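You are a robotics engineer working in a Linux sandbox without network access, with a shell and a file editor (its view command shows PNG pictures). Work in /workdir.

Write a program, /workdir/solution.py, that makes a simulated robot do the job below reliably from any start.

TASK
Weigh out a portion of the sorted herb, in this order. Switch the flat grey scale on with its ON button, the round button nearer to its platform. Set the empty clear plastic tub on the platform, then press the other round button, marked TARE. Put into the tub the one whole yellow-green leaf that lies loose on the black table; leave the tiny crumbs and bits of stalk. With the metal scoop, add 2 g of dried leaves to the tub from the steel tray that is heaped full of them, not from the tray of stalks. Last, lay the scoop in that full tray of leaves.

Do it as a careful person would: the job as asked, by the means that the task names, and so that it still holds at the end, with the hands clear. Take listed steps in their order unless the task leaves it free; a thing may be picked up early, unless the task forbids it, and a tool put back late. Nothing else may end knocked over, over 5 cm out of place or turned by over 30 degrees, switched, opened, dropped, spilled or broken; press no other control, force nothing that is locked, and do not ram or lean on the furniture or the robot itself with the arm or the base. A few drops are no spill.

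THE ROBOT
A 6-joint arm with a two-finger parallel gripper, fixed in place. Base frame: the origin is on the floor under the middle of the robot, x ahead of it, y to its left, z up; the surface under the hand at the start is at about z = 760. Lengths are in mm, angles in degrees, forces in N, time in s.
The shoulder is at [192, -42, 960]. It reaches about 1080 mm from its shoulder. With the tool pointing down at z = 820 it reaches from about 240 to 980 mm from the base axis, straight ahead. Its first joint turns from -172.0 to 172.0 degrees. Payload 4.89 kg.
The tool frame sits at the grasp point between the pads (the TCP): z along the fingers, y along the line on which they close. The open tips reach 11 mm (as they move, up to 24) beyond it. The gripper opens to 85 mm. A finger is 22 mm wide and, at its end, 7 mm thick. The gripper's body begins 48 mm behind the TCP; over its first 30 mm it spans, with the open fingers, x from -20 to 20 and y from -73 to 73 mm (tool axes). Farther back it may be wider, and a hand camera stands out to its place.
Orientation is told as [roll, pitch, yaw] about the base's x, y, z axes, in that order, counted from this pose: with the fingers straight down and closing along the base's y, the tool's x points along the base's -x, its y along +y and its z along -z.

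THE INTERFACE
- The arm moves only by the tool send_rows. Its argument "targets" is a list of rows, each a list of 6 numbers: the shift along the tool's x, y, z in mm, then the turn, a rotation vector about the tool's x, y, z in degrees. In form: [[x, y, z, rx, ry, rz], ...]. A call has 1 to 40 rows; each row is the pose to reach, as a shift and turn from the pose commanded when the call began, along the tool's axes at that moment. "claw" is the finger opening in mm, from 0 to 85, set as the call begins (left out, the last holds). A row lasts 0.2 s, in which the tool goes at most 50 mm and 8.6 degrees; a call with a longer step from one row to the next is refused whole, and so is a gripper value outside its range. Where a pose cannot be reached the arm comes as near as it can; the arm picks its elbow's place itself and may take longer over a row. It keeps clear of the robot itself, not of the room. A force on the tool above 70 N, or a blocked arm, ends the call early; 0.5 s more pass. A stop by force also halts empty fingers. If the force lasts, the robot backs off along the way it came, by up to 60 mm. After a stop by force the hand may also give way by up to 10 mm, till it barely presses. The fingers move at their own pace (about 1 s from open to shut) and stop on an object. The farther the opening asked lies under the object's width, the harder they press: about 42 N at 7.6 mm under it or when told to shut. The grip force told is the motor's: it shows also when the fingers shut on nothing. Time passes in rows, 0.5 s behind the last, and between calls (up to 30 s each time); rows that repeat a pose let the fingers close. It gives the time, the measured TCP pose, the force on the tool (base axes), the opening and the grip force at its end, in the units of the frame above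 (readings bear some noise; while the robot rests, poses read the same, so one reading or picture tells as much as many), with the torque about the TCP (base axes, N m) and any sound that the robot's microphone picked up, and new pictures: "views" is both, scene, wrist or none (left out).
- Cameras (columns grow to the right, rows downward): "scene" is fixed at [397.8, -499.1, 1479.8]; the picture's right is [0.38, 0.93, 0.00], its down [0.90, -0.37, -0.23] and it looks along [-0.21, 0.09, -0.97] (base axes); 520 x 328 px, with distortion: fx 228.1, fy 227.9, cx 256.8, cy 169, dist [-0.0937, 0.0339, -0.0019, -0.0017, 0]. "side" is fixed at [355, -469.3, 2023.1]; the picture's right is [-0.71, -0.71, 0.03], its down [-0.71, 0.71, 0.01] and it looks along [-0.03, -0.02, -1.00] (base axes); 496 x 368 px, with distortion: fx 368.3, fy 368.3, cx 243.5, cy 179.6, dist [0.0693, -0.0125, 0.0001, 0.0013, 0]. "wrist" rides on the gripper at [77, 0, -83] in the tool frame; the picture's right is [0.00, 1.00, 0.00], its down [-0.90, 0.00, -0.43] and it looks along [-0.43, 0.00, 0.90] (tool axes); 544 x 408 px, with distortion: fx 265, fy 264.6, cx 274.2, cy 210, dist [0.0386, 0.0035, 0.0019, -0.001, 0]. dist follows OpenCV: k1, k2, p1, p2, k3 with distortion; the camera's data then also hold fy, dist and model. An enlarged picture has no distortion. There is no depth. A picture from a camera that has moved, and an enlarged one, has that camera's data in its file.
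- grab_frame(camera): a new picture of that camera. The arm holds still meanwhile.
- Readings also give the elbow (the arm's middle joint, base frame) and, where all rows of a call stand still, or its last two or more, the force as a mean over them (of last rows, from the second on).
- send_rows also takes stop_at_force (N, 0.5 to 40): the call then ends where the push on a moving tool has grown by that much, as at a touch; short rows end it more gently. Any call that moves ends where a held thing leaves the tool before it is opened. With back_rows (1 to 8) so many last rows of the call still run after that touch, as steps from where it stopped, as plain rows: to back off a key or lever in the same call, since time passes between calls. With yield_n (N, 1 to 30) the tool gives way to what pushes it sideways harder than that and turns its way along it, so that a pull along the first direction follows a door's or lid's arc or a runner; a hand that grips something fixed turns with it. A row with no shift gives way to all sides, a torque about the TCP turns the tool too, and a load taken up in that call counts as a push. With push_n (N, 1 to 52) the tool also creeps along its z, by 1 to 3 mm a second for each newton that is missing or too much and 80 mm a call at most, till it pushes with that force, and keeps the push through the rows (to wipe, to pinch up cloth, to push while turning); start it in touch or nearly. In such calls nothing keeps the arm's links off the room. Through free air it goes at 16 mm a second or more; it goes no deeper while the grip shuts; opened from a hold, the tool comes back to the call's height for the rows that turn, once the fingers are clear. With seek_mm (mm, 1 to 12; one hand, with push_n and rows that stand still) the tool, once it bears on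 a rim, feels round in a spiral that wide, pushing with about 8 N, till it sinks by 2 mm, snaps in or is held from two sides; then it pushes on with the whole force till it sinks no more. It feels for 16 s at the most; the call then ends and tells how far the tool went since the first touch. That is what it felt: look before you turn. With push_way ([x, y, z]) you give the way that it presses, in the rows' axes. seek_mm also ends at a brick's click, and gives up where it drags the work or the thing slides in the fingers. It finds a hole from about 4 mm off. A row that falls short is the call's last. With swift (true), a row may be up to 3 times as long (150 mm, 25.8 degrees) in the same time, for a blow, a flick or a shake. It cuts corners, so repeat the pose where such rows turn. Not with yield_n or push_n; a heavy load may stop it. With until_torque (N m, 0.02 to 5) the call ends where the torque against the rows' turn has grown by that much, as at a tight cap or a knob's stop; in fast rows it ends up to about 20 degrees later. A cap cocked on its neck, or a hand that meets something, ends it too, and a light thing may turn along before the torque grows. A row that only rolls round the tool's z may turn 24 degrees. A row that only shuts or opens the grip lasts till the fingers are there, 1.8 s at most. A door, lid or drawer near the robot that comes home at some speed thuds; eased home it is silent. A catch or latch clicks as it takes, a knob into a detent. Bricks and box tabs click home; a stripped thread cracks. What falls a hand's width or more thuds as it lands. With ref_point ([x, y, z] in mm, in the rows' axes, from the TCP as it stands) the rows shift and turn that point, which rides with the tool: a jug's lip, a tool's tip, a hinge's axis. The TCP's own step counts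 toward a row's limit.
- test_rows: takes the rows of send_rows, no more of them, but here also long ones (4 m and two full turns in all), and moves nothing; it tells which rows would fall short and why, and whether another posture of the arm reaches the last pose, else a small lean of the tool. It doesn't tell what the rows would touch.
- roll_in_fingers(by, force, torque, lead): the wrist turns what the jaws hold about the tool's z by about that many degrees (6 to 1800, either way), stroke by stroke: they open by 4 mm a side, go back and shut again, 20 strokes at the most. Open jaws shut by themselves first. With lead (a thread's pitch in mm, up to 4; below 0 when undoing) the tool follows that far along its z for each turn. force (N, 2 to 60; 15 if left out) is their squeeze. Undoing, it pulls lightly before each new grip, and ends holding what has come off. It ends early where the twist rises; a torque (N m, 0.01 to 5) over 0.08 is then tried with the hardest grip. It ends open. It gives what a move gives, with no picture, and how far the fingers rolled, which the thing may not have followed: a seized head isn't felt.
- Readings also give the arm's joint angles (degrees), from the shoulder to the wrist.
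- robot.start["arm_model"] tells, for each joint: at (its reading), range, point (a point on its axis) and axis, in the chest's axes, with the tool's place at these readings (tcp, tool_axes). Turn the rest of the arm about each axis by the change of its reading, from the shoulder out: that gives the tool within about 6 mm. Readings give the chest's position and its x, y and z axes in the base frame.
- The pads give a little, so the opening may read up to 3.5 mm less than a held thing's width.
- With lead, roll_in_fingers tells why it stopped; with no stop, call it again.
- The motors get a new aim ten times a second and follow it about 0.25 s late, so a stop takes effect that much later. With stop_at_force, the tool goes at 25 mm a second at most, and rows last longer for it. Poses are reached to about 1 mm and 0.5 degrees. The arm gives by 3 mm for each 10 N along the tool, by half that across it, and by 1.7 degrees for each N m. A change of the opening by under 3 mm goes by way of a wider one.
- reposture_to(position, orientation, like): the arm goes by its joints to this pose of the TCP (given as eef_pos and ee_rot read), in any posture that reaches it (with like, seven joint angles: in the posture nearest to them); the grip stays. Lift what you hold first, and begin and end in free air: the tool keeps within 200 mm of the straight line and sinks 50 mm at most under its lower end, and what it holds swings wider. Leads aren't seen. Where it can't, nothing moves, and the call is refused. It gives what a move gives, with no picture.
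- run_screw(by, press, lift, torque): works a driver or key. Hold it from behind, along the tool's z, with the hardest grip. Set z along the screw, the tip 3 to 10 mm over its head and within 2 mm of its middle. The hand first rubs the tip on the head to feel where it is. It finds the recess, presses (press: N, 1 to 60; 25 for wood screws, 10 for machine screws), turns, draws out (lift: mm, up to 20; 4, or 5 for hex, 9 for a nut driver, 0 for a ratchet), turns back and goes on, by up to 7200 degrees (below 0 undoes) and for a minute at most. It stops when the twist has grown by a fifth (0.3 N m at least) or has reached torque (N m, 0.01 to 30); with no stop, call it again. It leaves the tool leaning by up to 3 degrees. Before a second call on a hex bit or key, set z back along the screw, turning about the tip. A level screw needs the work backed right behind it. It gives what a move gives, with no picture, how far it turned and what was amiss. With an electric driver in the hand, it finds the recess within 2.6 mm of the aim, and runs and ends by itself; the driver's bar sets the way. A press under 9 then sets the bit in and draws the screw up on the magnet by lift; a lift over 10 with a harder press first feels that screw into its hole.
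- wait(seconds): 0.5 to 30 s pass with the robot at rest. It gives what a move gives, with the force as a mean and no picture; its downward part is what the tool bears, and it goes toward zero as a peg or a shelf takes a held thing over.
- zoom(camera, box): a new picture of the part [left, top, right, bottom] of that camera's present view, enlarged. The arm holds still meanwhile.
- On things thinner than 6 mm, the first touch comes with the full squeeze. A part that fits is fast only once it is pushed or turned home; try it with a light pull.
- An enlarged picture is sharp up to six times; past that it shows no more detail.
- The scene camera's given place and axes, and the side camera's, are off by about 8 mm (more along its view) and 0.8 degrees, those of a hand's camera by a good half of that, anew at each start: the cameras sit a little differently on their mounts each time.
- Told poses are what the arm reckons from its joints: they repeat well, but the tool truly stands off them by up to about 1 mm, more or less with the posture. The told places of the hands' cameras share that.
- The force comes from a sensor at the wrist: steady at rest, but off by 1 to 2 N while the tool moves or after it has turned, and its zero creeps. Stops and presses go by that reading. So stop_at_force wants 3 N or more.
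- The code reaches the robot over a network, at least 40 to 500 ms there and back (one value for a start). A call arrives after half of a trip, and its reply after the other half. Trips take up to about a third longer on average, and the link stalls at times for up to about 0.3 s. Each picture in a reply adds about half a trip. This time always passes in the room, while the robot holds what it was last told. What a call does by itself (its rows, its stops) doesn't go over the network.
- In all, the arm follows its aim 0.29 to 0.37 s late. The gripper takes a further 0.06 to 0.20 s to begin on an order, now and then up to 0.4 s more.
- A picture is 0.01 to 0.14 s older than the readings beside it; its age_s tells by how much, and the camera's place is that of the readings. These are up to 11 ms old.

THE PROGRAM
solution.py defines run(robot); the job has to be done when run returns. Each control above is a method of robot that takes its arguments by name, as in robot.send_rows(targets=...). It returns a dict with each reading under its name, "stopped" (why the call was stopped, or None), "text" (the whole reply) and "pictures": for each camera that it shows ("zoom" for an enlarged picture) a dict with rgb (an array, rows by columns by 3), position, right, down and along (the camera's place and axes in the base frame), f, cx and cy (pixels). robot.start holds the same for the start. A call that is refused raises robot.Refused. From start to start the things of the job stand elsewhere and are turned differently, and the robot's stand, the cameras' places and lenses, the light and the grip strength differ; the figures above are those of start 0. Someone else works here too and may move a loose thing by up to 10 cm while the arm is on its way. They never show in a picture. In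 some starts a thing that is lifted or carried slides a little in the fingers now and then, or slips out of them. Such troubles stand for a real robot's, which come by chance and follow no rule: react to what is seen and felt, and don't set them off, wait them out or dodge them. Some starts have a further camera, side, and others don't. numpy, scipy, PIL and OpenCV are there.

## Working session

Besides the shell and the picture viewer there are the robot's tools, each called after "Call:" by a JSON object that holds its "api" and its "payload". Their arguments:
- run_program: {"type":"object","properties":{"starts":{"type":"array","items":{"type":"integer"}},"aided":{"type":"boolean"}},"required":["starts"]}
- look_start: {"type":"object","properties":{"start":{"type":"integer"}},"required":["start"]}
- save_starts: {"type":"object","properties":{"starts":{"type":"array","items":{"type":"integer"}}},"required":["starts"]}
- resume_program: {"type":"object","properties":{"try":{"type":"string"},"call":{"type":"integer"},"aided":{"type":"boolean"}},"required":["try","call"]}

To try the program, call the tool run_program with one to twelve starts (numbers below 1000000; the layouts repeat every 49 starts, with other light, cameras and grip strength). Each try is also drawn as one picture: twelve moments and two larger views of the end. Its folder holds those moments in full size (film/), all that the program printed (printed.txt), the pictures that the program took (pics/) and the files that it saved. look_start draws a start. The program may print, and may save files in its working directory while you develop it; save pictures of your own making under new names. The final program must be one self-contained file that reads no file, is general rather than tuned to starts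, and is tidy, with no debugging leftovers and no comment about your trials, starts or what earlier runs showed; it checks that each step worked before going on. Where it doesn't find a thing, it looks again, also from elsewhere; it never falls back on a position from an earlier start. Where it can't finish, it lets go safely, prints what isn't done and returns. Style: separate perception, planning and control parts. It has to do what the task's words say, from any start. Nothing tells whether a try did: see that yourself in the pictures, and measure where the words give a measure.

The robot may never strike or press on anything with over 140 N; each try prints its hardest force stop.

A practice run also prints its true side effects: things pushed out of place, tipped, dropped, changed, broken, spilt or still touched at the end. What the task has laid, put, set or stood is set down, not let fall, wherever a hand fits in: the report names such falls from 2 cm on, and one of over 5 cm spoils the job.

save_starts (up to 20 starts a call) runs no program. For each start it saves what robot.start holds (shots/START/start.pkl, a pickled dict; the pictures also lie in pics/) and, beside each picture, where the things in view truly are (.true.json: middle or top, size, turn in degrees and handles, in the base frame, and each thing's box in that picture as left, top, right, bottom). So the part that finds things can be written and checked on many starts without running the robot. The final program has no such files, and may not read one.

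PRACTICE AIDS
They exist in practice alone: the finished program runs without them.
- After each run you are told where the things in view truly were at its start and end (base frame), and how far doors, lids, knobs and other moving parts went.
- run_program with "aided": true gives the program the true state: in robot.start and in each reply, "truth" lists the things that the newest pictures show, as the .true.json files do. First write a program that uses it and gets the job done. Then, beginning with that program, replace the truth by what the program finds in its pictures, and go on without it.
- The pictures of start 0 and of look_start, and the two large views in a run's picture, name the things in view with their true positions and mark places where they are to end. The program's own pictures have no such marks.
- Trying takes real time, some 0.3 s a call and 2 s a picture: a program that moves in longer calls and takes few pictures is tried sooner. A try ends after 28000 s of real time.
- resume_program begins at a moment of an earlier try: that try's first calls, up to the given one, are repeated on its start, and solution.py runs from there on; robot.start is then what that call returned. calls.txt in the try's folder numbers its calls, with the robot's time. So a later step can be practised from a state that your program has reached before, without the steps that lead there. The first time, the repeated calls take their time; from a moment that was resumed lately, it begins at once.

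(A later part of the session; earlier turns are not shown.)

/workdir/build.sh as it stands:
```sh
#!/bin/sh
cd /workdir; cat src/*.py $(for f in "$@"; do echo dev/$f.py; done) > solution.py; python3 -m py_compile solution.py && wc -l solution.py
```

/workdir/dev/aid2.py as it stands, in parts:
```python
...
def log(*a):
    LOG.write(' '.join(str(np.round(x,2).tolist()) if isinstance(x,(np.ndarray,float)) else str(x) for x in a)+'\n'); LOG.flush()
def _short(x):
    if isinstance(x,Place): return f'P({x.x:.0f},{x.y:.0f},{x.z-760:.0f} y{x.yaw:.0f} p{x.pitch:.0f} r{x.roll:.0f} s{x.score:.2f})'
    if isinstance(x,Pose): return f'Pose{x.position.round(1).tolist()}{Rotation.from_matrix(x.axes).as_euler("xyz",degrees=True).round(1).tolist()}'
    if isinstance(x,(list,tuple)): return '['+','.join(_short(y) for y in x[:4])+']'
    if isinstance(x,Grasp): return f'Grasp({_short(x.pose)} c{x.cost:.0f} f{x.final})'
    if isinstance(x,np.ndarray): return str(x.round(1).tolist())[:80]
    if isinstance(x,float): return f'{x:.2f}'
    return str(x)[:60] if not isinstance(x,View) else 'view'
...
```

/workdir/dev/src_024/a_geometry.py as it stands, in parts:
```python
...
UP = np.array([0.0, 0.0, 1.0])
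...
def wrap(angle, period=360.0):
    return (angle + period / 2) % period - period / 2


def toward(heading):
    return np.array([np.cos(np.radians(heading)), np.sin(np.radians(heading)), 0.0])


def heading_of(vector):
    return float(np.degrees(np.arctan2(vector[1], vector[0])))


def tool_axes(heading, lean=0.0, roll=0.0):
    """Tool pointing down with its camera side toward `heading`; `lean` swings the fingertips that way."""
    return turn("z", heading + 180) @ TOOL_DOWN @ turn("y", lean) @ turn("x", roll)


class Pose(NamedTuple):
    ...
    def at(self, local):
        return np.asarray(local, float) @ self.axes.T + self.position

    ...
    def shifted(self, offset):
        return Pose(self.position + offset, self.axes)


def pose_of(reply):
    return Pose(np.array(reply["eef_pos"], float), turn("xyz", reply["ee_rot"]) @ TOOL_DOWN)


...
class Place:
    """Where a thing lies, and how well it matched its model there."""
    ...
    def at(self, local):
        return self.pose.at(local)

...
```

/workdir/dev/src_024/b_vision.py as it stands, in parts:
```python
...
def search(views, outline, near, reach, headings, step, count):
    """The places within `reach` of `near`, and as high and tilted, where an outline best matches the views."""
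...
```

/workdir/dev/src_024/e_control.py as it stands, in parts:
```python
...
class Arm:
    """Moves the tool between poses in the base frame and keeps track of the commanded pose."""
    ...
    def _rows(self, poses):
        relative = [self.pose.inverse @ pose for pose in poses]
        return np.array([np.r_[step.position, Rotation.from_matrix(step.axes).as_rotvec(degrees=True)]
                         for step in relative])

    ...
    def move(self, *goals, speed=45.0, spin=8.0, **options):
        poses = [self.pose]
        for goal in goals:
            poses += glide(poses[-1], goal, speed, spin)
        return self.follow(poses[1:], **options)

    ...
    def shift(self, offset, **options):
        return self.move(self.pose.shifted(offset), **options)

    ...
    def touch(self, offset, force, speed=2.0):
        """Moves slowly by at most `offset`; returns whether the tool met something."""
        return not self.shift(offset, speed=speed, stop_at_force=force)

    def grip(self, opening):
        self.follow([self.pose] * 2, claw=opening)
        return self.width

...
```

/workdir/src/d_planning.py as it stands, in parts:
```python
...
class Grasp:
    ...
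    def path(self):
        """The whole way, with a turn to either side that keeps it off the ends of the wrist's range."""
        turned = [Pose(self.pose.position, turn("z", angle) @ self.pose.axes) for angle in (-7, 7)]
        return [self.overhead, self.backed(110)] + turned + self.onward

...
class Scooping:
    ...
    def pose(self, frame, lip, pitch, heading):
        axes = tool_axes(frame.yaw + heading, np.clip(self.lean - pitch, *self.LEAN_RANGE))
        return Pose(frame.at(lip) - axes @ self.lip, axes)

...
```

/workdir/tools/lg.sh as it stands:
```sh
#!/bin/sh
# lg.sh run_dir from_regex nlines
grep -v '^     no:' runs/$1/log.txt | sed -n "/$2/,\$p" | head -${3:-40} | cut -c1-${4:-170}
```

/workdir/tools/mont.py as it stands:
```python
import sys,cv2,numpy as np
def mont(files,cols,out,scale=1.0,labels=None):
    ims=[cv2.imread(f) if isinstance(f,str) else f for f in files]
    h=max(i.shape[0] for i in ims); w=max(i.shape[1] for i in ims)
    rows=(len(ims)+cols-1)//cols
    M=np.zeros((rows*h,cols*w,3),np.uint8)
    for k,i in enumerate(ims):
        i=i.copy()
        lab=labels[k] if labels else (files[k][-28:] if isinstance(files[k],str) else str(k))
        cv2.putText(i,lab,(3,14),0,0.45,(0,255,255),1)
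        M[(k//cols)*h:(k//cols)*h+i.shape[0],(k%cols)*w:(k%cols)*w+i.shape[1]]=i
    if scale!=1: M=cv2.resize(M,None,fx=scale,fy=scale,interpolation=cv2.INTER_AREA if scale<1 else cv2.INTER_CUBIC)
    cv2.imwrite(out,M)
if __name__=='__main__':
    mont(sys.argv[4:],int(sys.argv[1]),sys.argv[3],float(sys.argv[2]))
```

```bash
cd /workdir && tools/lg.sh 025_start26 '> add_leaf' 34 200; echo; tools/lg.sh 025_start9 '> add_leaf' 400 200 | grep -v 'find_leaf\|seek\|> close_in' | head -50
```

```text
98s #58 > add_leaf
98s #58 > seek scoop
110s #64 p28   seek = P(438,-307,28 y134 p0 r12 s0.62)
110s #64 > seek leaf
114s #66 p29   find_leaf = None
117s #68 p30   find_leaf = P(349,-463,0 y-56 p-0 r-0 s0.86)
119s #70 p31   find_leaf = P(348,-466,0 y-56 p-0 r-0 s0.97)
119s #70 p31   seek = P(348,-466,0 y-56 p-0 r-0 s0.97)
119s #70 > close_in leaf
125s #73 p32   find_leaf = P(347,-466,0 y-55 p-0 r-0 s0.98)
129s #74 p33   find_leaf = P(347,-466,0 y-57 p-0 r-0 s0.97)
132s #75 p34   find_leaf = P(347,-466,0 y-58 p-0 r-0 s0.96)
132s #75 p34   close_in = [Grasp(Pose[349.4, -462.1, 799.5][180.0, 12.0, 62.2] c66 fFalse),P(347,-466,0 y-58 p-0 r-0 s0.96)]
134s #76 p34   grip = 0.00
   stop: stopped in row 8: the force on the tool changed by as much as was asked; the commanded pos [349.4, -461.8, 788.6] [-0.5, -0.4, 0.7]
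146s #83 > seek leaf
150s #85 p37   find_leaf = P(348,-467,0 y-55 p-0 r-0 s0.98)
150s #85 p37   seek = P(348,-467,0 y-55 p-0 r-0 s0.98)
150s #85 > close_in leaf
156s #88 p38   find_leaf = P(348,-465,0 y-56 p-0 r-0 s0.98)
160s #89 p39   find_leaf = P(348,-466,0 y-57 p-0 r-0 s0.98)
163s #90 p40   find_leaf = P(347,-466,0 y-58 p-0 r-0 s0.95)
163s #90 p40   close_in = [Grasp(Pose[349.7, -461.9, 799.5][180.0, 12.0, 61.7] c66 fFalse),P(347,-466,0 y-58 p-0 r-0 s0.95)]
165s #91 p40   grip = 0.00
   stop: stopped in row 8: the force on the tool changed by as much as was asked; the commanded pos [349.9, -461.3, 788.6] [0.2, 0.0, 1.3]
177s #98 > seek leaf
181s #100 p43   find_leaf = P(348,-466,0 y-56 p-0 r-0 s0.98)
181s #100 p43   seek = P(348,-466,0 y-56 p-0 r-0 s0.98)
181s #100 > close_in leaf
187s #103 p44   find_leaf = P(348,-466,0 y-57 p-0 r-0 s0.98)
191s #104 p45   find_leaf = P(347,-466,0 y-57 p-0 r-0 s0.97)
194s #105 p46   find_leaf = P(347,-466,0 y-58 p-0 r-0 s0.93)
194s #105 p46   close_in = [Grasp(Pose[349.8, -461.7, 799.5][-180.0, 12.0, 61.6] c66 fFalse),P(347,-466,0 y-58 p-0 r-0 s0.93)]
196s #106 p46   grip = 0.00

88s #57 > add_leaf
126s #79 p35   close_in = [Grasp(Pose[490.4, -276.3, 787.0][-180.0, 0.0, -169.7] c4 fTrue),P(490,-276,0 y10 p-0 r-0 s0.99)]
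   stop: stopped in row 4: the force on the tool changed by as much as was asked; the commanded pos [491.0, -276.5, 782.5] [-0.2, 0.3, 0.5]
131s #82 p35   grip = 25.70
   stop: stopped in row 11: the held thing left the tool; the commanded pose is now the measured on [439.4, -355.9, 856.6] [-0.4, -0.4, -0.1]
MISHAP what the fingers held slipped out of them
133s #83 > let_go
135s #84 p35   grip = 34.40
159s #95 p41   close_in = [Grasp(Pose[447.8, -306.6, 787.0][180.0, 0.0, 75.3] c1 fTrue),P(448,-307,0 y75 p0 r0 s0.93)]
   stop: stopped in row 4: the force on the tool changed by as much as was asked; the commanded pos [448.6, -305.3, 782.5] [-0.4, 0.2, 0.2]
164s #98 p41   grip = 20.50
MISHAP the fingers did not get a good hold of the leaf
164s #98 > let_go
166s #99 p41   grip = 34.40
188s #110 p47   close_in = [Grasp(Pose[448.0, -305.9, 787.0][-180.0, 0.0, 74.4] c1 fTrue),P(448,-306,0 y74 p0 r0 s0.95)]
   stop: stopped in row 4: the force on the tool changed by as much as was asked; the commanded pos [448.8, -305.9, 782.5] [0.0, 0.3, 0.5]
193s #113 p47   grip = 20.50
MISHAP the fingers did not get a good hold of the leaf
193s #113 > let_go
194s #114 p47   grip = 34.40
232s #132 p56   close_in = [Grasp(Pose[397.9, -377.6, 787.0][180.0, 0.0, 66.6] c2 fTrue),P(398,-378,0 y67 p0 r0 s0.86)]
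   stop: stopped in row 4: the force on the tool changed by as much as was asked; the commanded pos [397.9, -378.2, 782.7] [-0.1, -0.3, 0.4]
236s #135 p56   grip = 20.50
MISHAP the fingers did not get a good hold of the leaf
236s #135 > let_go
238s #136 p56   grip = 34.10
260s #147 p62   close_in = [Grasp(Pose[398.0, -377.0, 787.0][-180.0, 0.0, 66.1] c2 fTrue),P(398,-377,0 y66 p0 r0 s0.84)]
   stop: stopped in row 4: the force on the tool changed by as much as was asked; the commanded pos [398.5, -377.2, 782.7] [0.1, 0.3, -0.1]
269s #150 p62   grip = 20.50
MISHAP the fingers did not get a good hold of the leaf
269s #150 > let_go
271s #151 p62   grip = 34.40
293s #162 p68   close_in = [Grasp(Pose[398.3, -375.9, 787.0][180.0, 0.0, 64.8] c2 fTrue),P(398,-376,0 y65 p0 r0 s0.87)]
   stop: stopped in row 4: the force on the tool changed by as much as was asked; the commanded pos [398.5, -376.7, 782.3] [-0.1, 0.2, 0.9]
   stop: stopped in row 2: the held thing left the tool; the commanded pose is now the measured one [398.5, -376.9, 786.4] [0.1, 0.1, 0.7]
MISHAP what the fingers held slipped out of them
298s #165 grip raised Mishap('what the fingers held slipped out of them')
298s #165 > let_go
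300s #166 p68   grip = 34.10
322s #177 p74   close_in = [Grasp(Pose[398.6, -375.8, 787.0][180.0, 0.0, 64.1] c2 fTrue),P(399,-376,0 y64 p0 r0 s0.85)]
   stop: stopped in row 4: the force on the tool changed by as much as was asked; the commanded pos [398.7, -375.2, 782.4] [-0.1, -0.3, 0.7]
327s #180 p74   grip = 20.50
MISHAP the fingers did not get a good hold of the leaf
327s #180 > let_go
329s #181 p74   grip = 34.40
351s #192 p80   close_in = [Grasp(Pose[399.1, -373.3, 787.0][180.0, 0.0, 63.3] c2 fTrue),P(399,-373,0 y63 p0 r0 s0.82)]
   stop: stopped in row 4: the force on the tool changed by as much as was asked; the commanded pos [399.1, -372.9, 782.5] [0.4, -0.5, 1.0]
356s #195 p80   grip = 20.50
MISHAP the fingers did not get a good hold of the leaf
356s #195 > let_go
```

```bash
cd /workdir && python3 - <<'E'
import cv2,numpy as np,glob,json
ims=[]
for run,idx in (('025_start9',(34,35,40,41,55,56)),('025_start26',(33,34,39,40))):
    fs=[f for f in sorted(glob.glob(f'runs/{run}/pics/*.png')) if not f.split('/')[-1].startswith('000')]
    for i in idx:
        f=fs[i-1]; a=cv2.imread(f)[110:400,130:420]; a=cv2.resize(cv2.convertScaleAbs(a,alpha=1.4),(400,400),interpolation=cv2.INTER_CUBIC); cv2.putText(a,run[4:]+' '+f.split('/')[-1],(5,20),0,0.6,(0,255,255),2); ims.append(a)
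while len(ims)%4: ims.append(ims[0]*0)
cv2.imwrite('view/a.png',np.vstack([np.hstack(ims[i:i+4]) for i in range(0,len(ims),4)]))
E
cat dev/x1.py | head -40
```

```text
import random
def run(robot):
    job=Job(Spy(robot)); arm=job.arm; b=job.bench
    job.survey(); job.take_scoop(); tray=b.tray
    P=[(12,0),(12,8),(12,16),(19,8),(19,20),(26,15),(26,30),(33,30)]
    rnd=random.Random(int(b.scale.x*100)); out=[]
    spots=[[x,y] for x in (-105,-70,-35,0) for y in (-10,25,55)]; rnd.shuffle(spots)
    order=rnd.sample(P,8)+rnd.sample(P,4)
    for i,(h,s) in enumerate(order):
        try:
            job.take_scoop()
            sc=job.scooping; spot=spots[i%12]
            lip=lambda way,height: np.r_[spot,height]+toward(70)*way
            arm.follow(sc.over_tray(arm.pose,tray,(lip(-s,110),20,30),(lip(-s,48),35,20),(lip(-s,h),35,5),(lip(0,h),30,6),(lip(0,55),0,6),([-50,40,115],-15,20)))
            arm.follow(shaking(arm.pose,toward(heading_of(arm.pose.axes[:,0]))*15),swift=True)
            a=job.measure_load(); vs=job.eye.view(); keep(f'load{i}_1',vs,hold=job.hold,load=a)
            r=a
            if a>150:
                arm.follow(job.scooping.through(arm.pose,tray,95,([-95,-5,80],20,20),([-95,-15,62],115,20)))
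                arm.follow(shaking(arm.pose,toward(tray.yaw+95)*10),swift=True)
                arm.follow(job.scooping.through(arm.pose,tray,95,([-95,-5,90],40,20)))
                r=job.measure_load(); keep(f'loadr{i}_1',job.eye.view(),hold=job.hold,load=r)
            out.append(f'{h},{s}:{a:.0f}/{r:.0f}'); log('DIG',h,s,spot,a,r,job.scooping.lean)
        except Mishap as e:
            out.append(str(e)[:20]); break
    print(*out)
    if job.hold and arm.width>12:
        k=int(b.scale.x*10)%3
        arm.follow(job.scooping.over_tray(arm.pose,tray,([-60,10,(110,140,45)[k]],(20,-5,35)[k],20)))
    near=Place(*(arm.pose@job.hold).at([30,0,0])); pose=arm.pose@job.hold
    job.release(50); arm.rise_to(TABLE_Z+200,speed=20)
    ff=globals()['find_fallen_scoop']
    def rec(vs,near,reach):
        for i,v in enumerate(vs): keep(f'fallen_{i}',v,near=near,grey=b.grey,last=pose)
        return ff(vs,near,reach)
    globals()['find_fallen_scoop']=rec
    print(_short(b.seek_fallen_scoop(near)))
```

View /workdir/view/a.png

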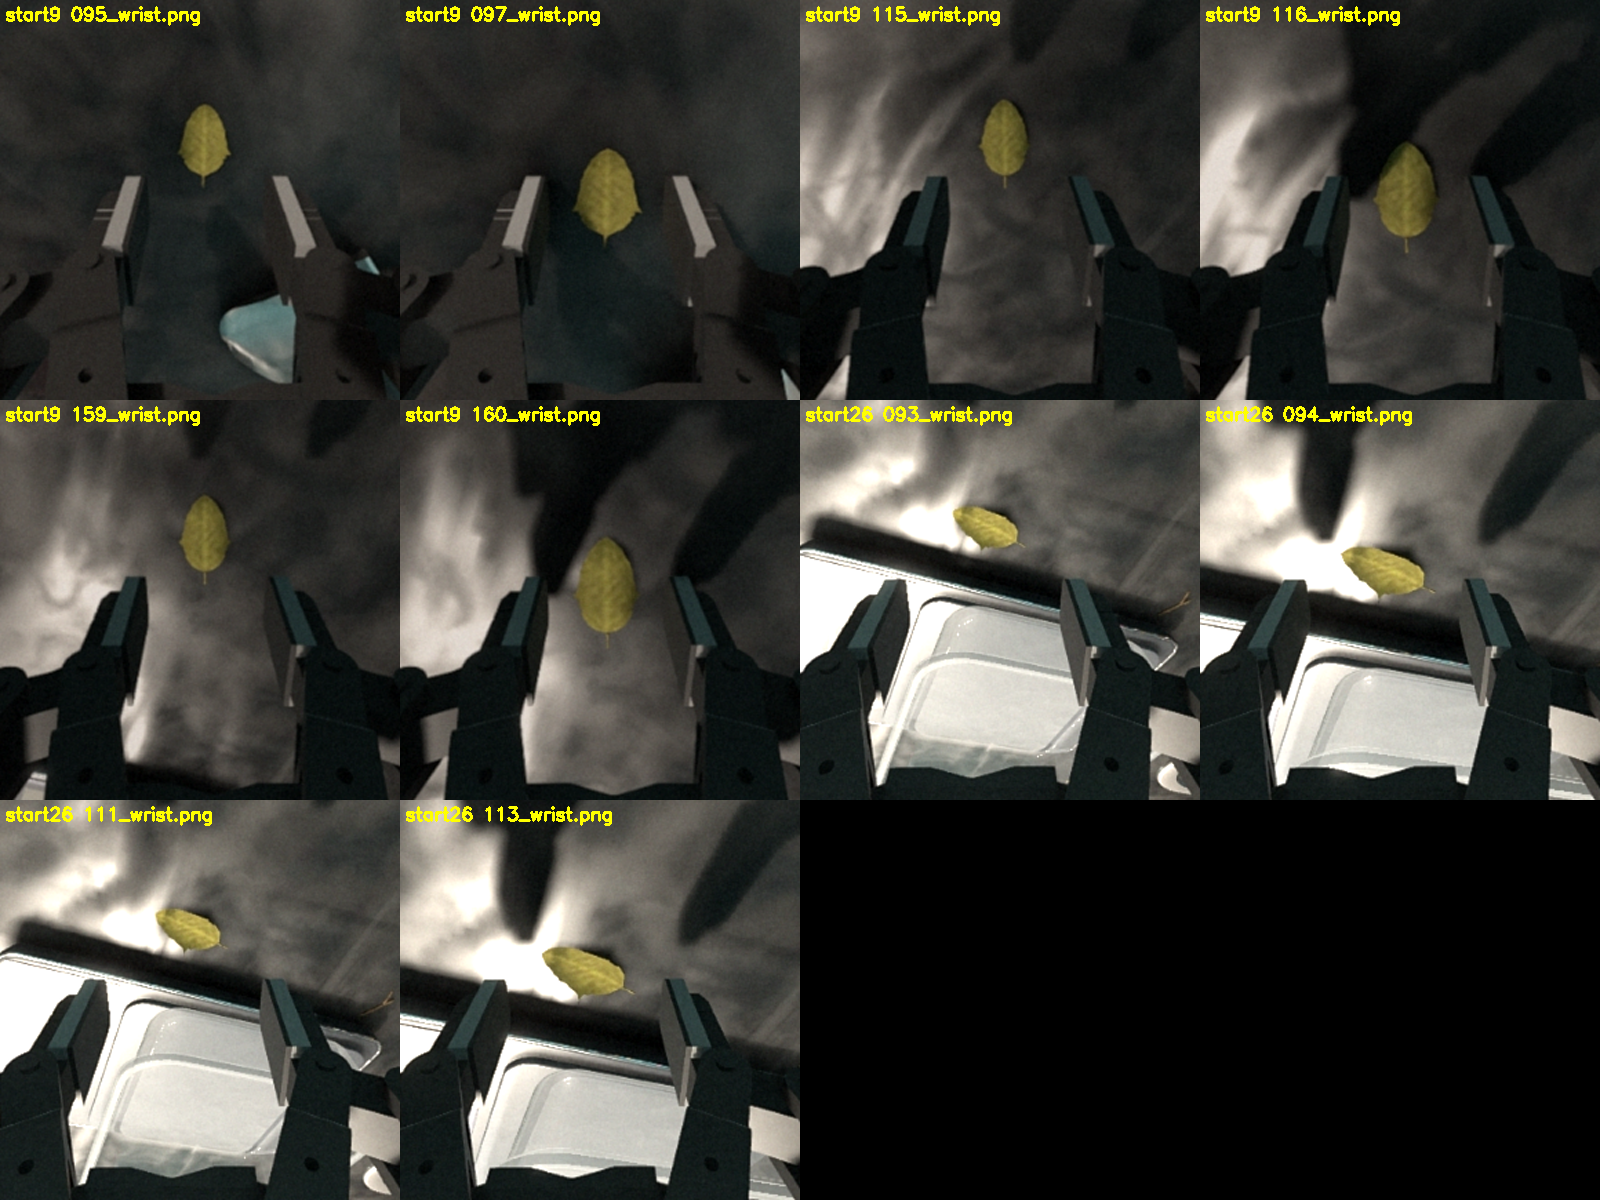

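```bash
cd /workdir && cat > dev/x3.py <<'E'
def leaf_truth(arm):
    r=arm.robot.grab_frame(camera='wrist')
    t=[t for t in r['truth'] if t['name']=='stemmed leaf']
    if not t: return None
    t=t[0]; c=t.get('centre',t.get('middle')); return Place(c[0],c[1],760,t['yaw'],score=c[2]-760)
def run(robot):
    arm=Arm(robot); arm.grip(42); arm.shift(UP*45); L=leaf_truth(arm); print(_short(L))
    for lift,ask,extra in ((2,20,{}),(1,20,{}),(0,20,{}),(1,15,{}),(0,15,{})):
        yaw=L.yaw if abs(wrap(L.yaw-heading_of(arm.pose.axes[:,0])))<90 else L.yaw+180
        try:
            arm.move(Pose(L.origin+UP*27,tool_axes(yaw)),speed=15,claw=42)
            arm.touch(-UP*8,4); z=arm.pose.position[2]; arm.shift(UP*lift); w=arm.grip(ask); f=arm.reply['wrist_force']
            arm.shift(UP*15,speed=8); T=leaf_truth(arm); w2=arm.width
            print(lift,ask,round(z,1),w,f,'lifted',w2,_short(T))
            arm.shift(-UP*13,speed=8)
        except Mishap as e: print(lift,ask,e)
        arm.grip(42); arm.shift(UP*45); L=leaf_truth(arm)
E
./build.sh aid2 x3
```

```text
1828 solution.py
```

Call:
{"api": "resume_program", "payload": {"try": "025_start9", "call": 95, "aided": true}}

```text
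start 9: the program ran to its end; ended at 216 s after 43 calls; force stops 0; side effects: none; picture: runs/026_start9/film.png
truly, at the start (base frame, mm): scale power button middle [190.0, -564.0, 777.0], slid to -0.0 (shut 0.0, open 2.0); weighing tub middle [15.0, -675.0, 782.0], turned 72.0 degrees; scale platform top [270.0, -623.0, 781.0], turned -135.0 degrees; scale tare button middle [175.0, -549.0, 777.0], slid to -0.0 (shut 0.0, open 2.0); stemmed leaf middle [494.0, -275.0, 763.0], turned -171.0 degrees; tea scoop middle [562.0, -179.0, 777.0], turned 134.0 degrees; herb tray middle [661.0, -599.0, 782.0], turned -135.0 degrees; herb tray top [661.0, -599.0, 763.0], turned -135.0 degrees; kitchen scale middle [248.0, -601.0, 770.0], turned -135.0 degrees
truly, at the end (base frame, mm): weighing tub middle [270.0, -625.0, 803.0], turned 135.0 degrees; scale platform top [270.0, -623.0, 781.0], turned -135.0 degrees; stemmed leaf middle [446.0, -303.0, 763.0], turned 80.0 degrees; tea scoop middle [562.0, -179.0, 777.0], turned 134.0 degrees; herb tray middle [661.0, -599.0, 782.0], turned -135.0 degrees; herb tray top [661.0, -599.0, 763.0], turned -135.0 degrees; leaf crumb middle [586.0, -416.0, 761.0], turned -35.0 degrees; leaf jar middle [798.0, -387.0, 886.0], turned -123.0 degrees; kitchen scale middle [248.0, -601.0, 770.0], turned -135.0 degrees
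truly, parts that move: scale power button slides from 0 (shut) to 2 (open) mm: -0 at the start, -0 to 1.2 on the way, -0 at the end; scale tare button slides from 0 (shut) to 2 (open) mm: -0 at the start, -0 to 1.3 on the way, -0 at the end; syrup pump slides from 0 (shut) to 13 (open) mm: -0 at the start, -0 to -0 on the way, -0 at the end
P(448,-306,0 y79 p0 r0 s3.00)
2 20 what the fingers held slipped out of them
1 20 what the fingers held slipped out of them
0 20 what the fingers held slipped out of them
1 15 what the fingers held slipped out of them
0 15 what the fingers held slipped out of them
```

```bash
cd /workdir && cat > dev/x3.py <<'E'
def leaf_truth(arm):
    r=arm.robot.grab_frame(camera='wrist')
    t=[t for t in r['truth'] if t['name']=='stemmed leaf']
    if not t: return None
    t=t[0]; c=t.get('centre',t.get('middle')); return Place(c[0],c[1],760,t['yaw'],score=c[2]-760)
def rows(arm,poses,**k):
    arm.reply=arm.robot.send_rows(targets=arm._rows(poses).tolist(),**k); arm.pose=poses[-1] if not arm.reply['stopped'] else pose_of(arm.reply); r=arm.reply
    return f"w{r['width']} g{r['gripper_force']} fz{r['wrist_force'][2]} {'LEFT' if r['stopped'] else ''}"
def run(robot):
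    arm=Arm(robot); arm.grip(42); arm.shift(UP*45); L=leaf_truth(arm); print(_short(L))
    for lift,asks,along in ((2,(28,25,22,19),0),(0.5,(28,25,22,19),0),(2,(23.5,),0),(2,(18,),-8),(2,(18,),8),(2,(0,),0)):
        yaw=L.yaw if abs(wrap(L.yaw-heading_of(arm.pose.axes[:,0])))<90 else L.yaw+180
        arm.move(Pose(L.at([along,0,27]),tool_axes(yaw)),speed=15,claw=42)
        arm.touch(-UP*8,4); z=arm.pose.position[2]; arm.shift(UP*lift); print('lift',lift,'along',along,round(z,1))
        for a in asks: print('  ',a,rows(arm,[arm.pose]*3,claw=a)); robot.zoom(camera='wrist',box=[204,200,344,305])
        print('   up',rows(arm,[arm.pose.shifted(UP*k) for k in (5,10,15)]),_short(leaf_truth(arm)))
        rows(arm,[arm.pose.shifted(-UP*k) for k in (5,10,13)]); rows(arm,[arm.pose]*3,claw=42); arm.shift(UP*45); L=leaf_truth(arm)
E
./build.sh aid2 x3
```

```text
1828 solution.py
```

Call:
{"api": "resume_program", "payload": {"try": "025_start9", "call": 95, "aided": true}}

```text
start 9: the program ran to its end; ended at 259 s after 81 calls; force stops 0; side effects: none; picture: runs/027_start9/film.png
truly, at the start (base frame, mm): scale power button middle [190.0, -564.0, 777.0], slid to -0.0 (shut 0.0, open 2.0); weighing tub middle [15.0, -675.0, 782.0], turned 72.0 degrees; scale platform top [270.0, -623.0, 781.0], turned -135.0 degrees; scale tare button middle [175.0, -549.0, 777.0], slid to -0.0 (shut 0.0, open 2.0); stemmed leaf middle [494.0, -275.0, 763.0], turned -171.0 degrees; tea scoop middle [562.0, -179.0, 777.0], turned 134.0 degrees; herb tray middle [661.0, -599.0, 782.0], turned -135.0 degrees; herb tray top [661.0, -599.0, 763.0], turned -135.0 degrees; kitchen scale middle [248.0, -601.0, 770.0], turned -135.0 degrees
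truly, at the end (base frame, mm): weighing tub middle [270.0, -625.0, 803.0], turned 135.0 degrees; scale platform top [270.0, -623.0, 781.0], turned -135.0 degrees; stemmed leaf middle [440.0, -296.0, 763.0], turned 94.0 degrees; tea scoop middle [562.0, -179.0, 777.0], turned 134.0 degrees; herb tray middle [661.0, -599.0, 782.0], turned -135.0 degrees; herb tray top [661.0, -599.0, 763.0], turned -135.0 degrees; leaf crumb middle [586.0, -416.0, 761.0], turned -35.0 degrees; leaf jar middle [798.0, -387.0, 886.0], turned -123.0 degrees; kitchen scale middle [248.0, -601.0, 770.0], turned -135.0 degrees
truly, parts that move: scale power button slides from 0 (shut) to 2 (open) mm: -0 at the start, -0 to -0 on the way, -0 at the end; scale tare button slides from 0 (shut) to 2 (open) mm: -0 at the start, -0 to -0 on the way, -0 at the end
P(448,-306,0 y79 p0 r0 s3.00)
lift 2 along 0 782.6
   28 w27.6 g0.1 fz-0.2 
   25 w25.7 g0.0 fz-0.3 
   22 w21.1 g2.2 fz3.3 
   19 w20.5 g5.1 fz3.3 
   up w18.9 g0.0 fz0.0 LEFT P(448,-306,0 y79 p0 r0 s3.00)
lift 0.5 along 0 782.4
   28 w27.9 g0.4 fz2.3 
   25 w27.9 g0.1 fz3.5 
   22 w23.9 g4.5 fz3.0 
   19 w20.8 g5.2 fz7.9 
   up w18.3 g0.0 fz-0.2 LEFT P(448,-305,0 y79 p0 r0 s3.00)
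lift 2 along 0 782.5
   23.5 w23.6 g0.0 fz0.5 
   up w23.2 g0.0 fz-0.8  P(449,-305,0 y79 p0 r0 s3.00)
lift 2 along -8 782.4
   18 w19.2 g4.1 fz5.5 
   up w17.1 g0.1 fz-0.2 LEFT P(449,-304,0 y78 p0 r0 s3.00)
lift 2 along 8 782.4
   18 w20.1 g4.2 fz3.7 
   up w20.5 g0.5 fz-0.2 LEFT P(450,-303,0 y79 p0 r0 s3.00)
lift 2 along 0 782.5
   0 w0.0 g16.9 fz14.9 
   up w0.0 g21.7 fz-0.2 LEFT P(449,-302,0 y88 p0 r0 s3.00)
```

```bash
cd /workdir && python3 tools/mont.py 4 0.7 view/a.png runs/027_start9/pics/*zoom.png
```

```text
(no output)
```

View /workdir/view/a.png

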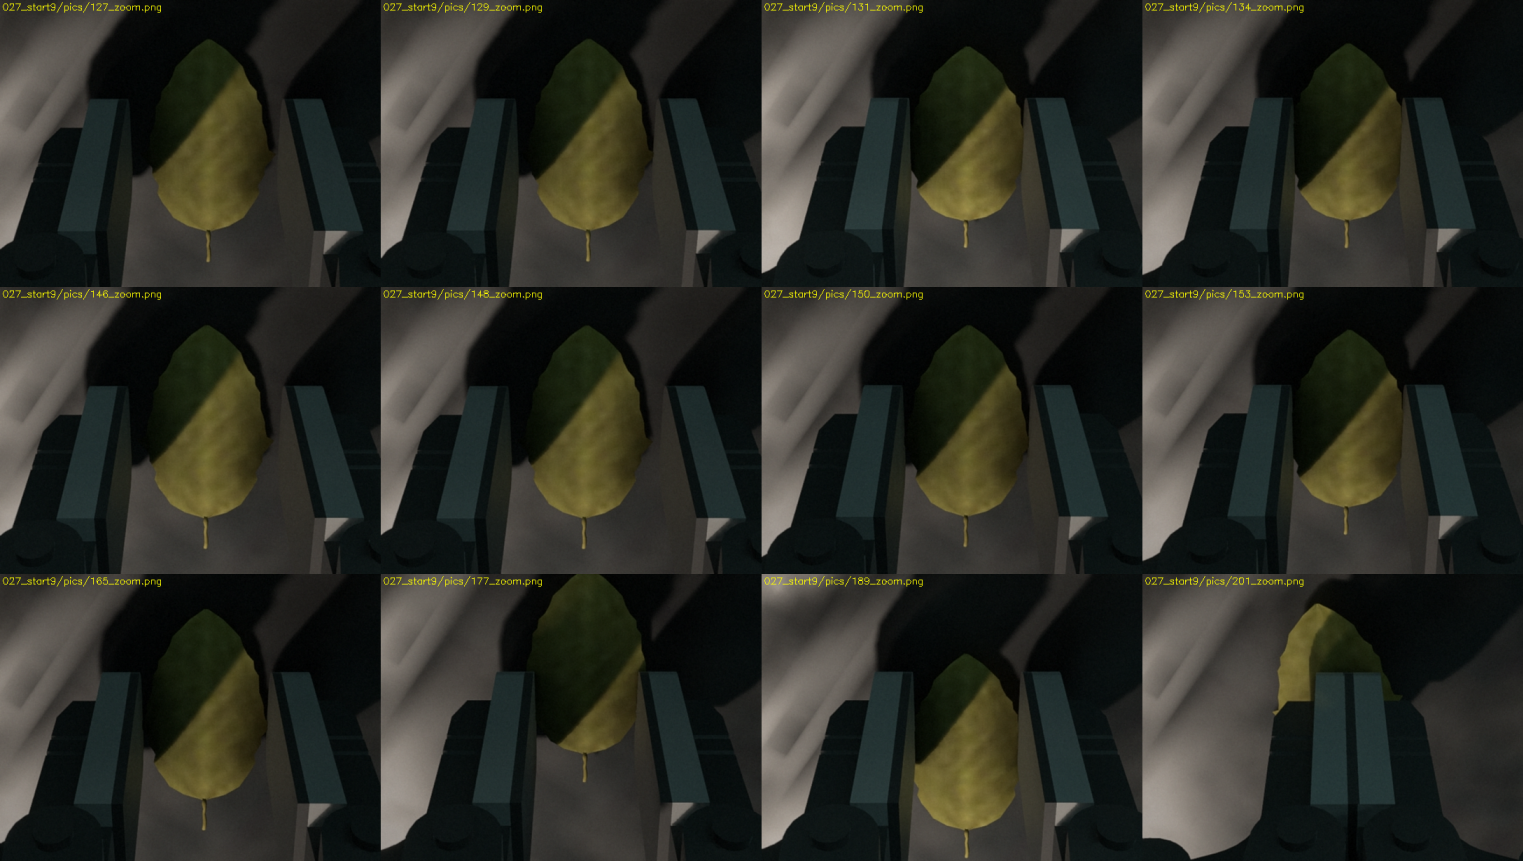

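```bash
cd /workdir && python3 - <<'E'
import glob,re,os
for d in sorted(glob.glob('runs/0[12]*')):
    f=d+'/log.txt'
    if not os.path.exists(f): continue
    L=[l.rstrip() for l in open(f) if not l.startswith('     no')]
    grips=0; last=None; step=''; ctx=''
    for i,l in enumerate(L):
        m=re.match(r'(\d+)s #(\d+) .*> (place_tub|add_leaf|add_herb|lay_scoop|load_scoop|pour)',l)
        if m: ctx=m[3]
        m=re.match(r'(\d+)s #(\d+) p\d+ +grip = ([\d.]+)',l)
        if m: last=(int(m[1]),int(m[2]),float(m[3]))
        if 'left the tool' in l and last:
            t=next((re.match(r'(\d+)s #(\d+)',x) for x in L[i+1:] if re.match(r'\d+s #',x)),None)
            inj=any('INJECT' in x for x in L[max(0,i-3):i])
            if t and not inj: print(d[5:],ctx,'w',last[2],'dt',int(t[1])-last[0],'dcalls',int(t[2])-last[1],re.search(r'row \d+',l)[0],re.findall(r'\[[^\]]*\]',l)[0])
E
ls runs | cut -c1-3 | uniq -c | tr '\n' ' '
```

```text
020_start0 add_leaf w 23.1 dt 2 dcalls 1 row 3 [356.0, -506.5, 801.1]
020_start0 add_leaf w 19.2 dt 3 dcalls 2 row 1 [412.4, -413.3, 813.1]
020_start26 add_leaf w 22.9 dt 2 dcalls 1 row 3 [345.8, -464.1, 796.9]
020_start26 add_leaf w 19.3 dt 136 dcalls 39 row 37 [579.6, -547.1, 850.7]
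020_start35 add_leaf w 22.4 dt 1 dcalls 1 row 3 [707.3, -174.7, 795.9]
020_start7 add_leaf w 44.0 dt 4 dcalls 1 row 18 [684.2, -286.0, 841.0]
021_start1 add_herb w 18.1 dt 3 dcalls 2 row 8 [500.5, -112.0, 812.4]
021_start22 load_scoop w 19.6 dt 127 dcalls 39 row 36 [748.7, -45.1, 852.5]
021_start26 add_herb w 19.3 dt 2 dcalls 2 row 1 [460.0, -333.8, 813.0]
021_start35 add_leaf w 22.4 dt 2 dcalls 1 row 3 [709.2, -172.4, 789.0]
022_start0  w 20.1 dt 168 dcalls 51 row 7 [545.7, -583.1, 901.1]
022_start1  w 20.0 dt 131 dcalls 41 row 37 [770.0, -84.0, 891.3]
022_start7  w 19.6 dt 17 dcalls 5 row 14 [849.0, -34.3, 869.9]
024_start0 add_leaf w 25.2 dt 3 dcalls 1 row 7 [386.2, -454.0, 789.7]
024_start26 add_leaf w 22.0 dt 1 dcalls 1 row 4 [353.7, -455.3, 789.3]
024_start5 add_herb w 19.5 dt 2 dcalls 2 row 1 [539.8, -9.1, 812.7]
024_start7 load_scoop w 19.6 dt 17 dcalls 6 row 1 [848.5, -38.2, 853.7]
024_start9 lay_scoop w 19.5 dt 6 dcalls 3 row 12 [463.3, -478.2, 839.5]
024_start9 lay_scoop w 20.1 dt 6 dcalls 3 row 16 [521.7, -524.0, 862.8]
025_start7 load_scoop w 19.6 dt 6 dcalls 3 row 14 [785.6, -34.3, 865.6]
025_start9 add_leaf w 25.7 dt 2 dcalls 1 row 11 [439.4, -355.9, 856.6]
025_start9 add_leaf w 34.4 dt 27 dcalls 14 row 2 [398.5, -376.9, 786.4]
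      1 003       1 004       1 005       1 006       1 007       1 008       1 009       1 010       3 011       1 012       1 013       8 014       8 015       8 016      12 017       1 018       8 019      10 020      10 021       8 022       1 023      10 024       6 025       1 026       1 027 
```

```bash
cd /workdir && python3 - <<'E'
s=open('dev/x3.py').read(); s=s[:s.index('def run(')]
s+='''def run(robot):
    arm=Arm(robot); arm.shift(UP*45); arm.grip(42); L=leaf_truth(arm); print(_short(L))
    for skew,lift,op,ask,along in CASES:
        yaw=L.yaw+skew; yaw=yaw if abs(wrap(yaw-HEAD))<90 else yaw+180
        arm.move(Pose(L.at([along,0,60]),tool_axes(yaw)),speed=15,claw=op); arm.move(Pose(L.at([along,0,25]),tool_axes(yaw)),speed=15)
        arm.touch(-UP*12,4); z=arm.pose.position[2]; arm.shift(UP*lift)
        a=rows(arm,[arm.pose]*3,claw=ask); robot.zoom(camera='wrist',box=[184,180,364,315])
        b=rows(arm,[arm.pose.shifted(UP*k) for k in (3,6,9,12)]); T=leaf_truth(arm)
        print(skew,lift,op,ask,along,round(z,1),'|',a,'| up',b,T and T.score)
        rows(arm,[arm.pose.shifted(-UP*k) for k in (4,8,10)]); rows(arm,[arm.pose]*3,claw=op); arm.shift(UP*45); L=leaf_truth(arm)
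    print(_short(L))
'''
open('dev/x3.py','w').write(s)
E
cat > dev/c1.py <<'E'
HEAD=110
CASES=((90,2,58,40,0),(90,1,58,39,0),(90,2,58,37,0),(0,-3,32,20,0),(0,1,40,20,14),(0,1,40,20,-14),(35,1,50,22,0),(-35,1,50,22,0))
E
./build.sh aid2 x3 c1
```

```text
1832 solution.py
```

Call:
{"api": "resume_program", "payload": {"try": "025_start9", "call": 95, "aided": true}}

```text
start 9: the program ran to its end; ended at 286 s after 99 calls; force stops 0; side effects: none; picture: runs/028_start9/film.png
truly, at the start (base frame, mm): scale power button middle [190.0, -564.0, 777.0], slid to -0.0 (shut 0.0, open 2.0); weighing tub middle [15.0, -675.0, 782.0], turned 72.0 degrees; scale platform top [270.0, -623.0, 781.0], turned -135.0 degrees; scale tare button middle [175.0, -549.0, 777.0], slid to -0.0 (shut 0.0, open 2.0); stemmed leaf middle [494.0, -275.0, 763.0], turned -171.0 degrees; tea scoop middle [562.0, -179.0, 777.0], turned 134.0 degrees; herb tray middle [661.0, -599.0, 782.0], turned -135.0 degrees; herb tray top [661.0, -599.0, 763.0], turned -135.0 degrees; kitchen scale middle [248.0, -601.0, 770.0], turned -135.0 degrees
truly, at the end (base frame, mm): weighing tub middle [270.0, -625.0, 803.0], turned 135.0 degrees; scale platform top [270.0, -623.0, 781.0], turned -135.0 degrees; stemmed leaf middle [448.0, -299.0, 763.0], turned 36.0 degrees; tea scoop middle [562.0, -179.0, 777.0], turned 134.0 degrees; herb tray middle [661.0, -599.0, 782.0], turned -135.0 degrees; herb tray top [661.0, -599.0, 763.0], turned -135.0 degrees; stalk end middle [516.0, -457.0, 761.0], turned -100.0 degrees; leaf jar middle [798.0, -387.0, 886.0], turned -123.0 degrees; kitchen scale middle [248.0, -601.0, 770.0], turned -135.0 degrees
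truly, parts that move: scale power button slides from 0 (shut) to 2 (open) mm: -0 at the start, -0 to -0 on the way, -0 at the end; scale tare button slides from 0 (shut) to 2 (open) mm: -0 at the start, -0 to -0 on the way, -0 at the end
P(448,-306,0 y79 p0 r0 s3.00)
90 2 58 40 0 779.7 | w42.8 g7.3 fz1.4  | up w42.8 g7.1 fz-0.9  14.0
90 1 58 39 0 779.5 | w41.2 g9.8 fz6.4  | up w39.1 g0.1 fz-0.7 LEFT 3.0
90 2 58 37 0 779.7 | w39.7 g7.8 fz7.8  | up w36.9 g0.2 fz-0.4 LEFT 3.0
0 -3 32 20 0 783.6 | w23.6 g10.0 fz11.2  | up w19.2 g0.1 fz0.2 LEFT 3.0
0 1 40 20 14 782.9 | w20.1 g0.0 fz1.4  | up w20.1 g0.0 fz-0.6  3.0
0 1 40 20 -14 782.7 | w20.1 g0.1 fz1.2  | up w20.1 g0.0 fz-0.5  3.0
35 1 50 22 0 781.2 | w24.5 g4.6 fz5.0  | up w22.0 g0.1 fz-0.8 LEFT 3.0
-35 1 50 22 0 781.1 | w25.1 g7.0 fz4.1  | up w25.1 g7.4 fz-0.3  15.0
P(448,-299,0 y36 p0 r0 s3.00)
```

```bash
cd /workdir && python3 tools/mont.py 4 0.7 view/a.png runs/028_start9/pics/*zoom.png
```

```text
(no output)
```

View /workdir/view/a.png

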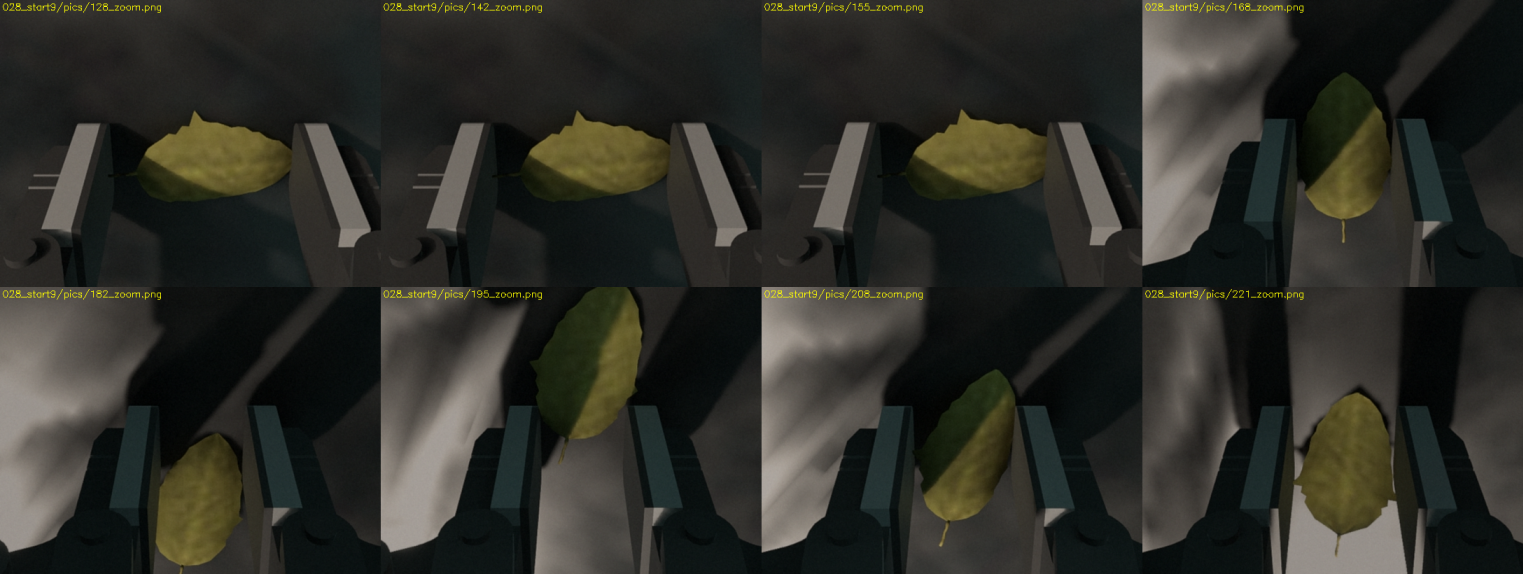

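```bash
cd /workdir && python3 - <<'E'
s=open('dev/x3.py').read()
s=s.replace("""b=rows(arm,[arm.pose.shifted(UP*k) for k in (3,6,9,12)]); T=leaf_truth(arm)""","""p=arm.pose; b=rows(arm,[arm.pose.shifted(UP*k) for k in (3,6,9,12)]); T=leaf_truth(arm)
        if 'LEFT' not in b: b+=' carry '+rows(arm,[arm.pose.shifted(toward(45)*k) for k in (20,40,60,60,40,20,0,0)]); T=leaf_truth(arm)""")
s=s.replace("; robot.zoom(camera='wrist',box=[184,180,364,315])","")
s=s.replace("yaw=L.yaw+skew;","yaw=L.yaw+skew; L=replace(L,x=L.x+np.random.normal()*1.2,y=L.y+np.random.normal()*1.2);")
open('dev/x3.py','w').write(s)
E
cat > dev/c1.py <<'E'
HEAD=130
CASES=((90,2,58,41,0),(90,1,58,41,0),(90,3,58,41,0),(95,2,58,41,0),(85,2,58,41,0),(90,2,58,42,0),(90,2,58,40,0),(90,1,58,40,0),(100,2,58,40,0),(80,2,58,40,0),(90,2,58,41,0),(0,1,42,23,0),(0,0,42,23,0),(0,0.5,42,22,0))
E
./build.sh aid2 x3 c1
```

```text
1833 solution.py
```

Call:
{"api": "resume_program", "payload": {"try": "025_start9", "call": 95, "aided": true}}

```text
start 9: the program ran to its end; ended at 395 s after 179 calls; force stops 0; side effects: none; picture: runs/029_start9/film.png
truly, at the start (base frame, mm): scale power button middle [190.0, -564.0, 777.0], slid to -0.0 (shut 0.0, open 2.0); weighing tub middle [15.0, -675.0, 782.0], turned 72.0 degrees; scale platform top [270.0, -623.0, 781.0], turned -135.0 degrees; scale tare button middle [175.0, -549.0, 777.0], slid to -0.0 (shut 0.0, open 2.0); stemmed leaf middle [494.0, -275.0, 763.0], turned -171.0 degrees; tea scoop middle [562.0, -179.0, 777.0], turned 134.0 degrees; herb tray middle [661.0, -599.0, 782.0], turned -135.0 degrees; herb tray top [661.0, -599.0, 763.0], turned -135.0 degrees; kitchen scale middle [248.0, -601.0, 770.0], turned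 -135.0 degrees
truly, at the end (base frame, mm): weighing tub middle [270.0, -625.0, 803.0], turned 135.0 degrees; scale platform top [270.0, -623.0, 781.0], turned -135.0 degrees; stemmed leaf middle [453.0, -288.0, 763.0], turned 82.0 degrees; tea scoop middle [562.0, -179.0, 777.0], turned 134.0 degrees; herb tray middle [661.0, -599.0, 782.0], turned -135.0 degrees; herb tray top [661.0, -599.0, 763.0], turned -135.0 degrees; leaf jar middle [798.0, -387.0, 886.0], turned -123.0 degrees; kitchen scale middle [248.0, -601.0, 770.0], turned -135.0 degrees
truly, parts that move: scale power button slides from 0 (shut) to 2 (open) mm: -0 at the start, -0 to -0 on the way, -0 at the end; scale tare button slides from 0 (shut) to 2 (open) mm: -0 at the start, -0 to -0 on the way, -0 at the end
P(448,-306,0 y79 p0 r0 s3.00)
90 2 58 41 0 779.7 | w43.1 g5.7 fz0.5  | up w43.1 g5.3 fz-0.7  carry w43.1 g5.9 fz-0.4  14.0
90 1 58 41 0 779.6 | w44.0 g7.3 fz3.1  | up w44.0 g6.2 fz-0.6  carry w44.0 g6.1 fz-0.5  13.0
90 3 58 41 0 779.4 | w42.8 g3.0 fz0.1  | up w40.3 g0.0 fz-0.6 LEFT 3.0
95 2 58 41 0 779.5 | w41.5 g2.4 fz5.2  | up w40.9 g0.1 fz0.0  carry w40.3 g0.1 fz0.1  3.0
85 2 58 41 0 780.0 | w42.8 g4.8 fz1.5  | up w42.8 g4.6 fz-0.3  carry w42.8 g4.9 fz-0.1  14.0
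90 2 58 42 0 779.7 | w42.8 g0.3 fz2.3  | up w42.5 g0.1 fz-0.6  carry w42.5 g0.0 fz-0.9  3.0
90 2 58 40 0 779.5 | w43.1 g10.0 fz2.5  | up w43.1 g9.0 fz-1.0  carry w43.1 g9.3 fz-0.1  14.0
90 1 58 40 0 779.4 | w43.1 g9.0 fz4.7  | up w43.1 g8.3 fz-0.5  carry w43.1 g8.7 fz0.2  13.0
100 2 58 40 0 779.6 | w40.9 g0.1 fz0.7 LEFT | up w40.3 g0.2 fz-0.4  carry w40.3 g0.1 fz-0.1  3.0
80 2 58 40 0 779.4 | w41.5 g2.4 fz3.1  | up w40.0 g0.1 fz-0.7 LEFT 3.0
90 2 58 41 0 779.6 | w43.1 g4.8 fz2.1  | up w43.7 g4.4 fz-0.9  carry w43.7 g4.5 fz-0.3  14.0
0 1 42 23 0 782.5 | w23.9 g1.4 fz1.9  | up w23.2 g0.1 fz-0.8  carry w23.2 g0.1 fz-0.5  3.0
0 0 42 23 0 782.4 | w23.9 g1.5 fz4.1  | up w23.2 g0.1 fz-0.5  carry w23.2 g0.2 fz-0.5  3.0
0 0.5 42 22 0 782.5 | w23.6 g3.4 fz2.6  | up w22.0 g0.0 fz-0.1 LEFT 3.0
P(453,-288,0 y82 p0 r0 s3.00)
```

```bash
cd /workdir && cat > dev/c1.py <<'E'
HEAD=45
CASES=((90,2,58,41,0),(90,3,58,41,0),(95,2,58,41,0),(85,2,58,41,0),(90,2,58,39,0),(100,2,58,40,0),(80,2,58,40,0),(90,2,58,37,0),(90,2,58,41,0))
E
./build.sh aid2 x3 c1
```

```text
1833 solution.py
```

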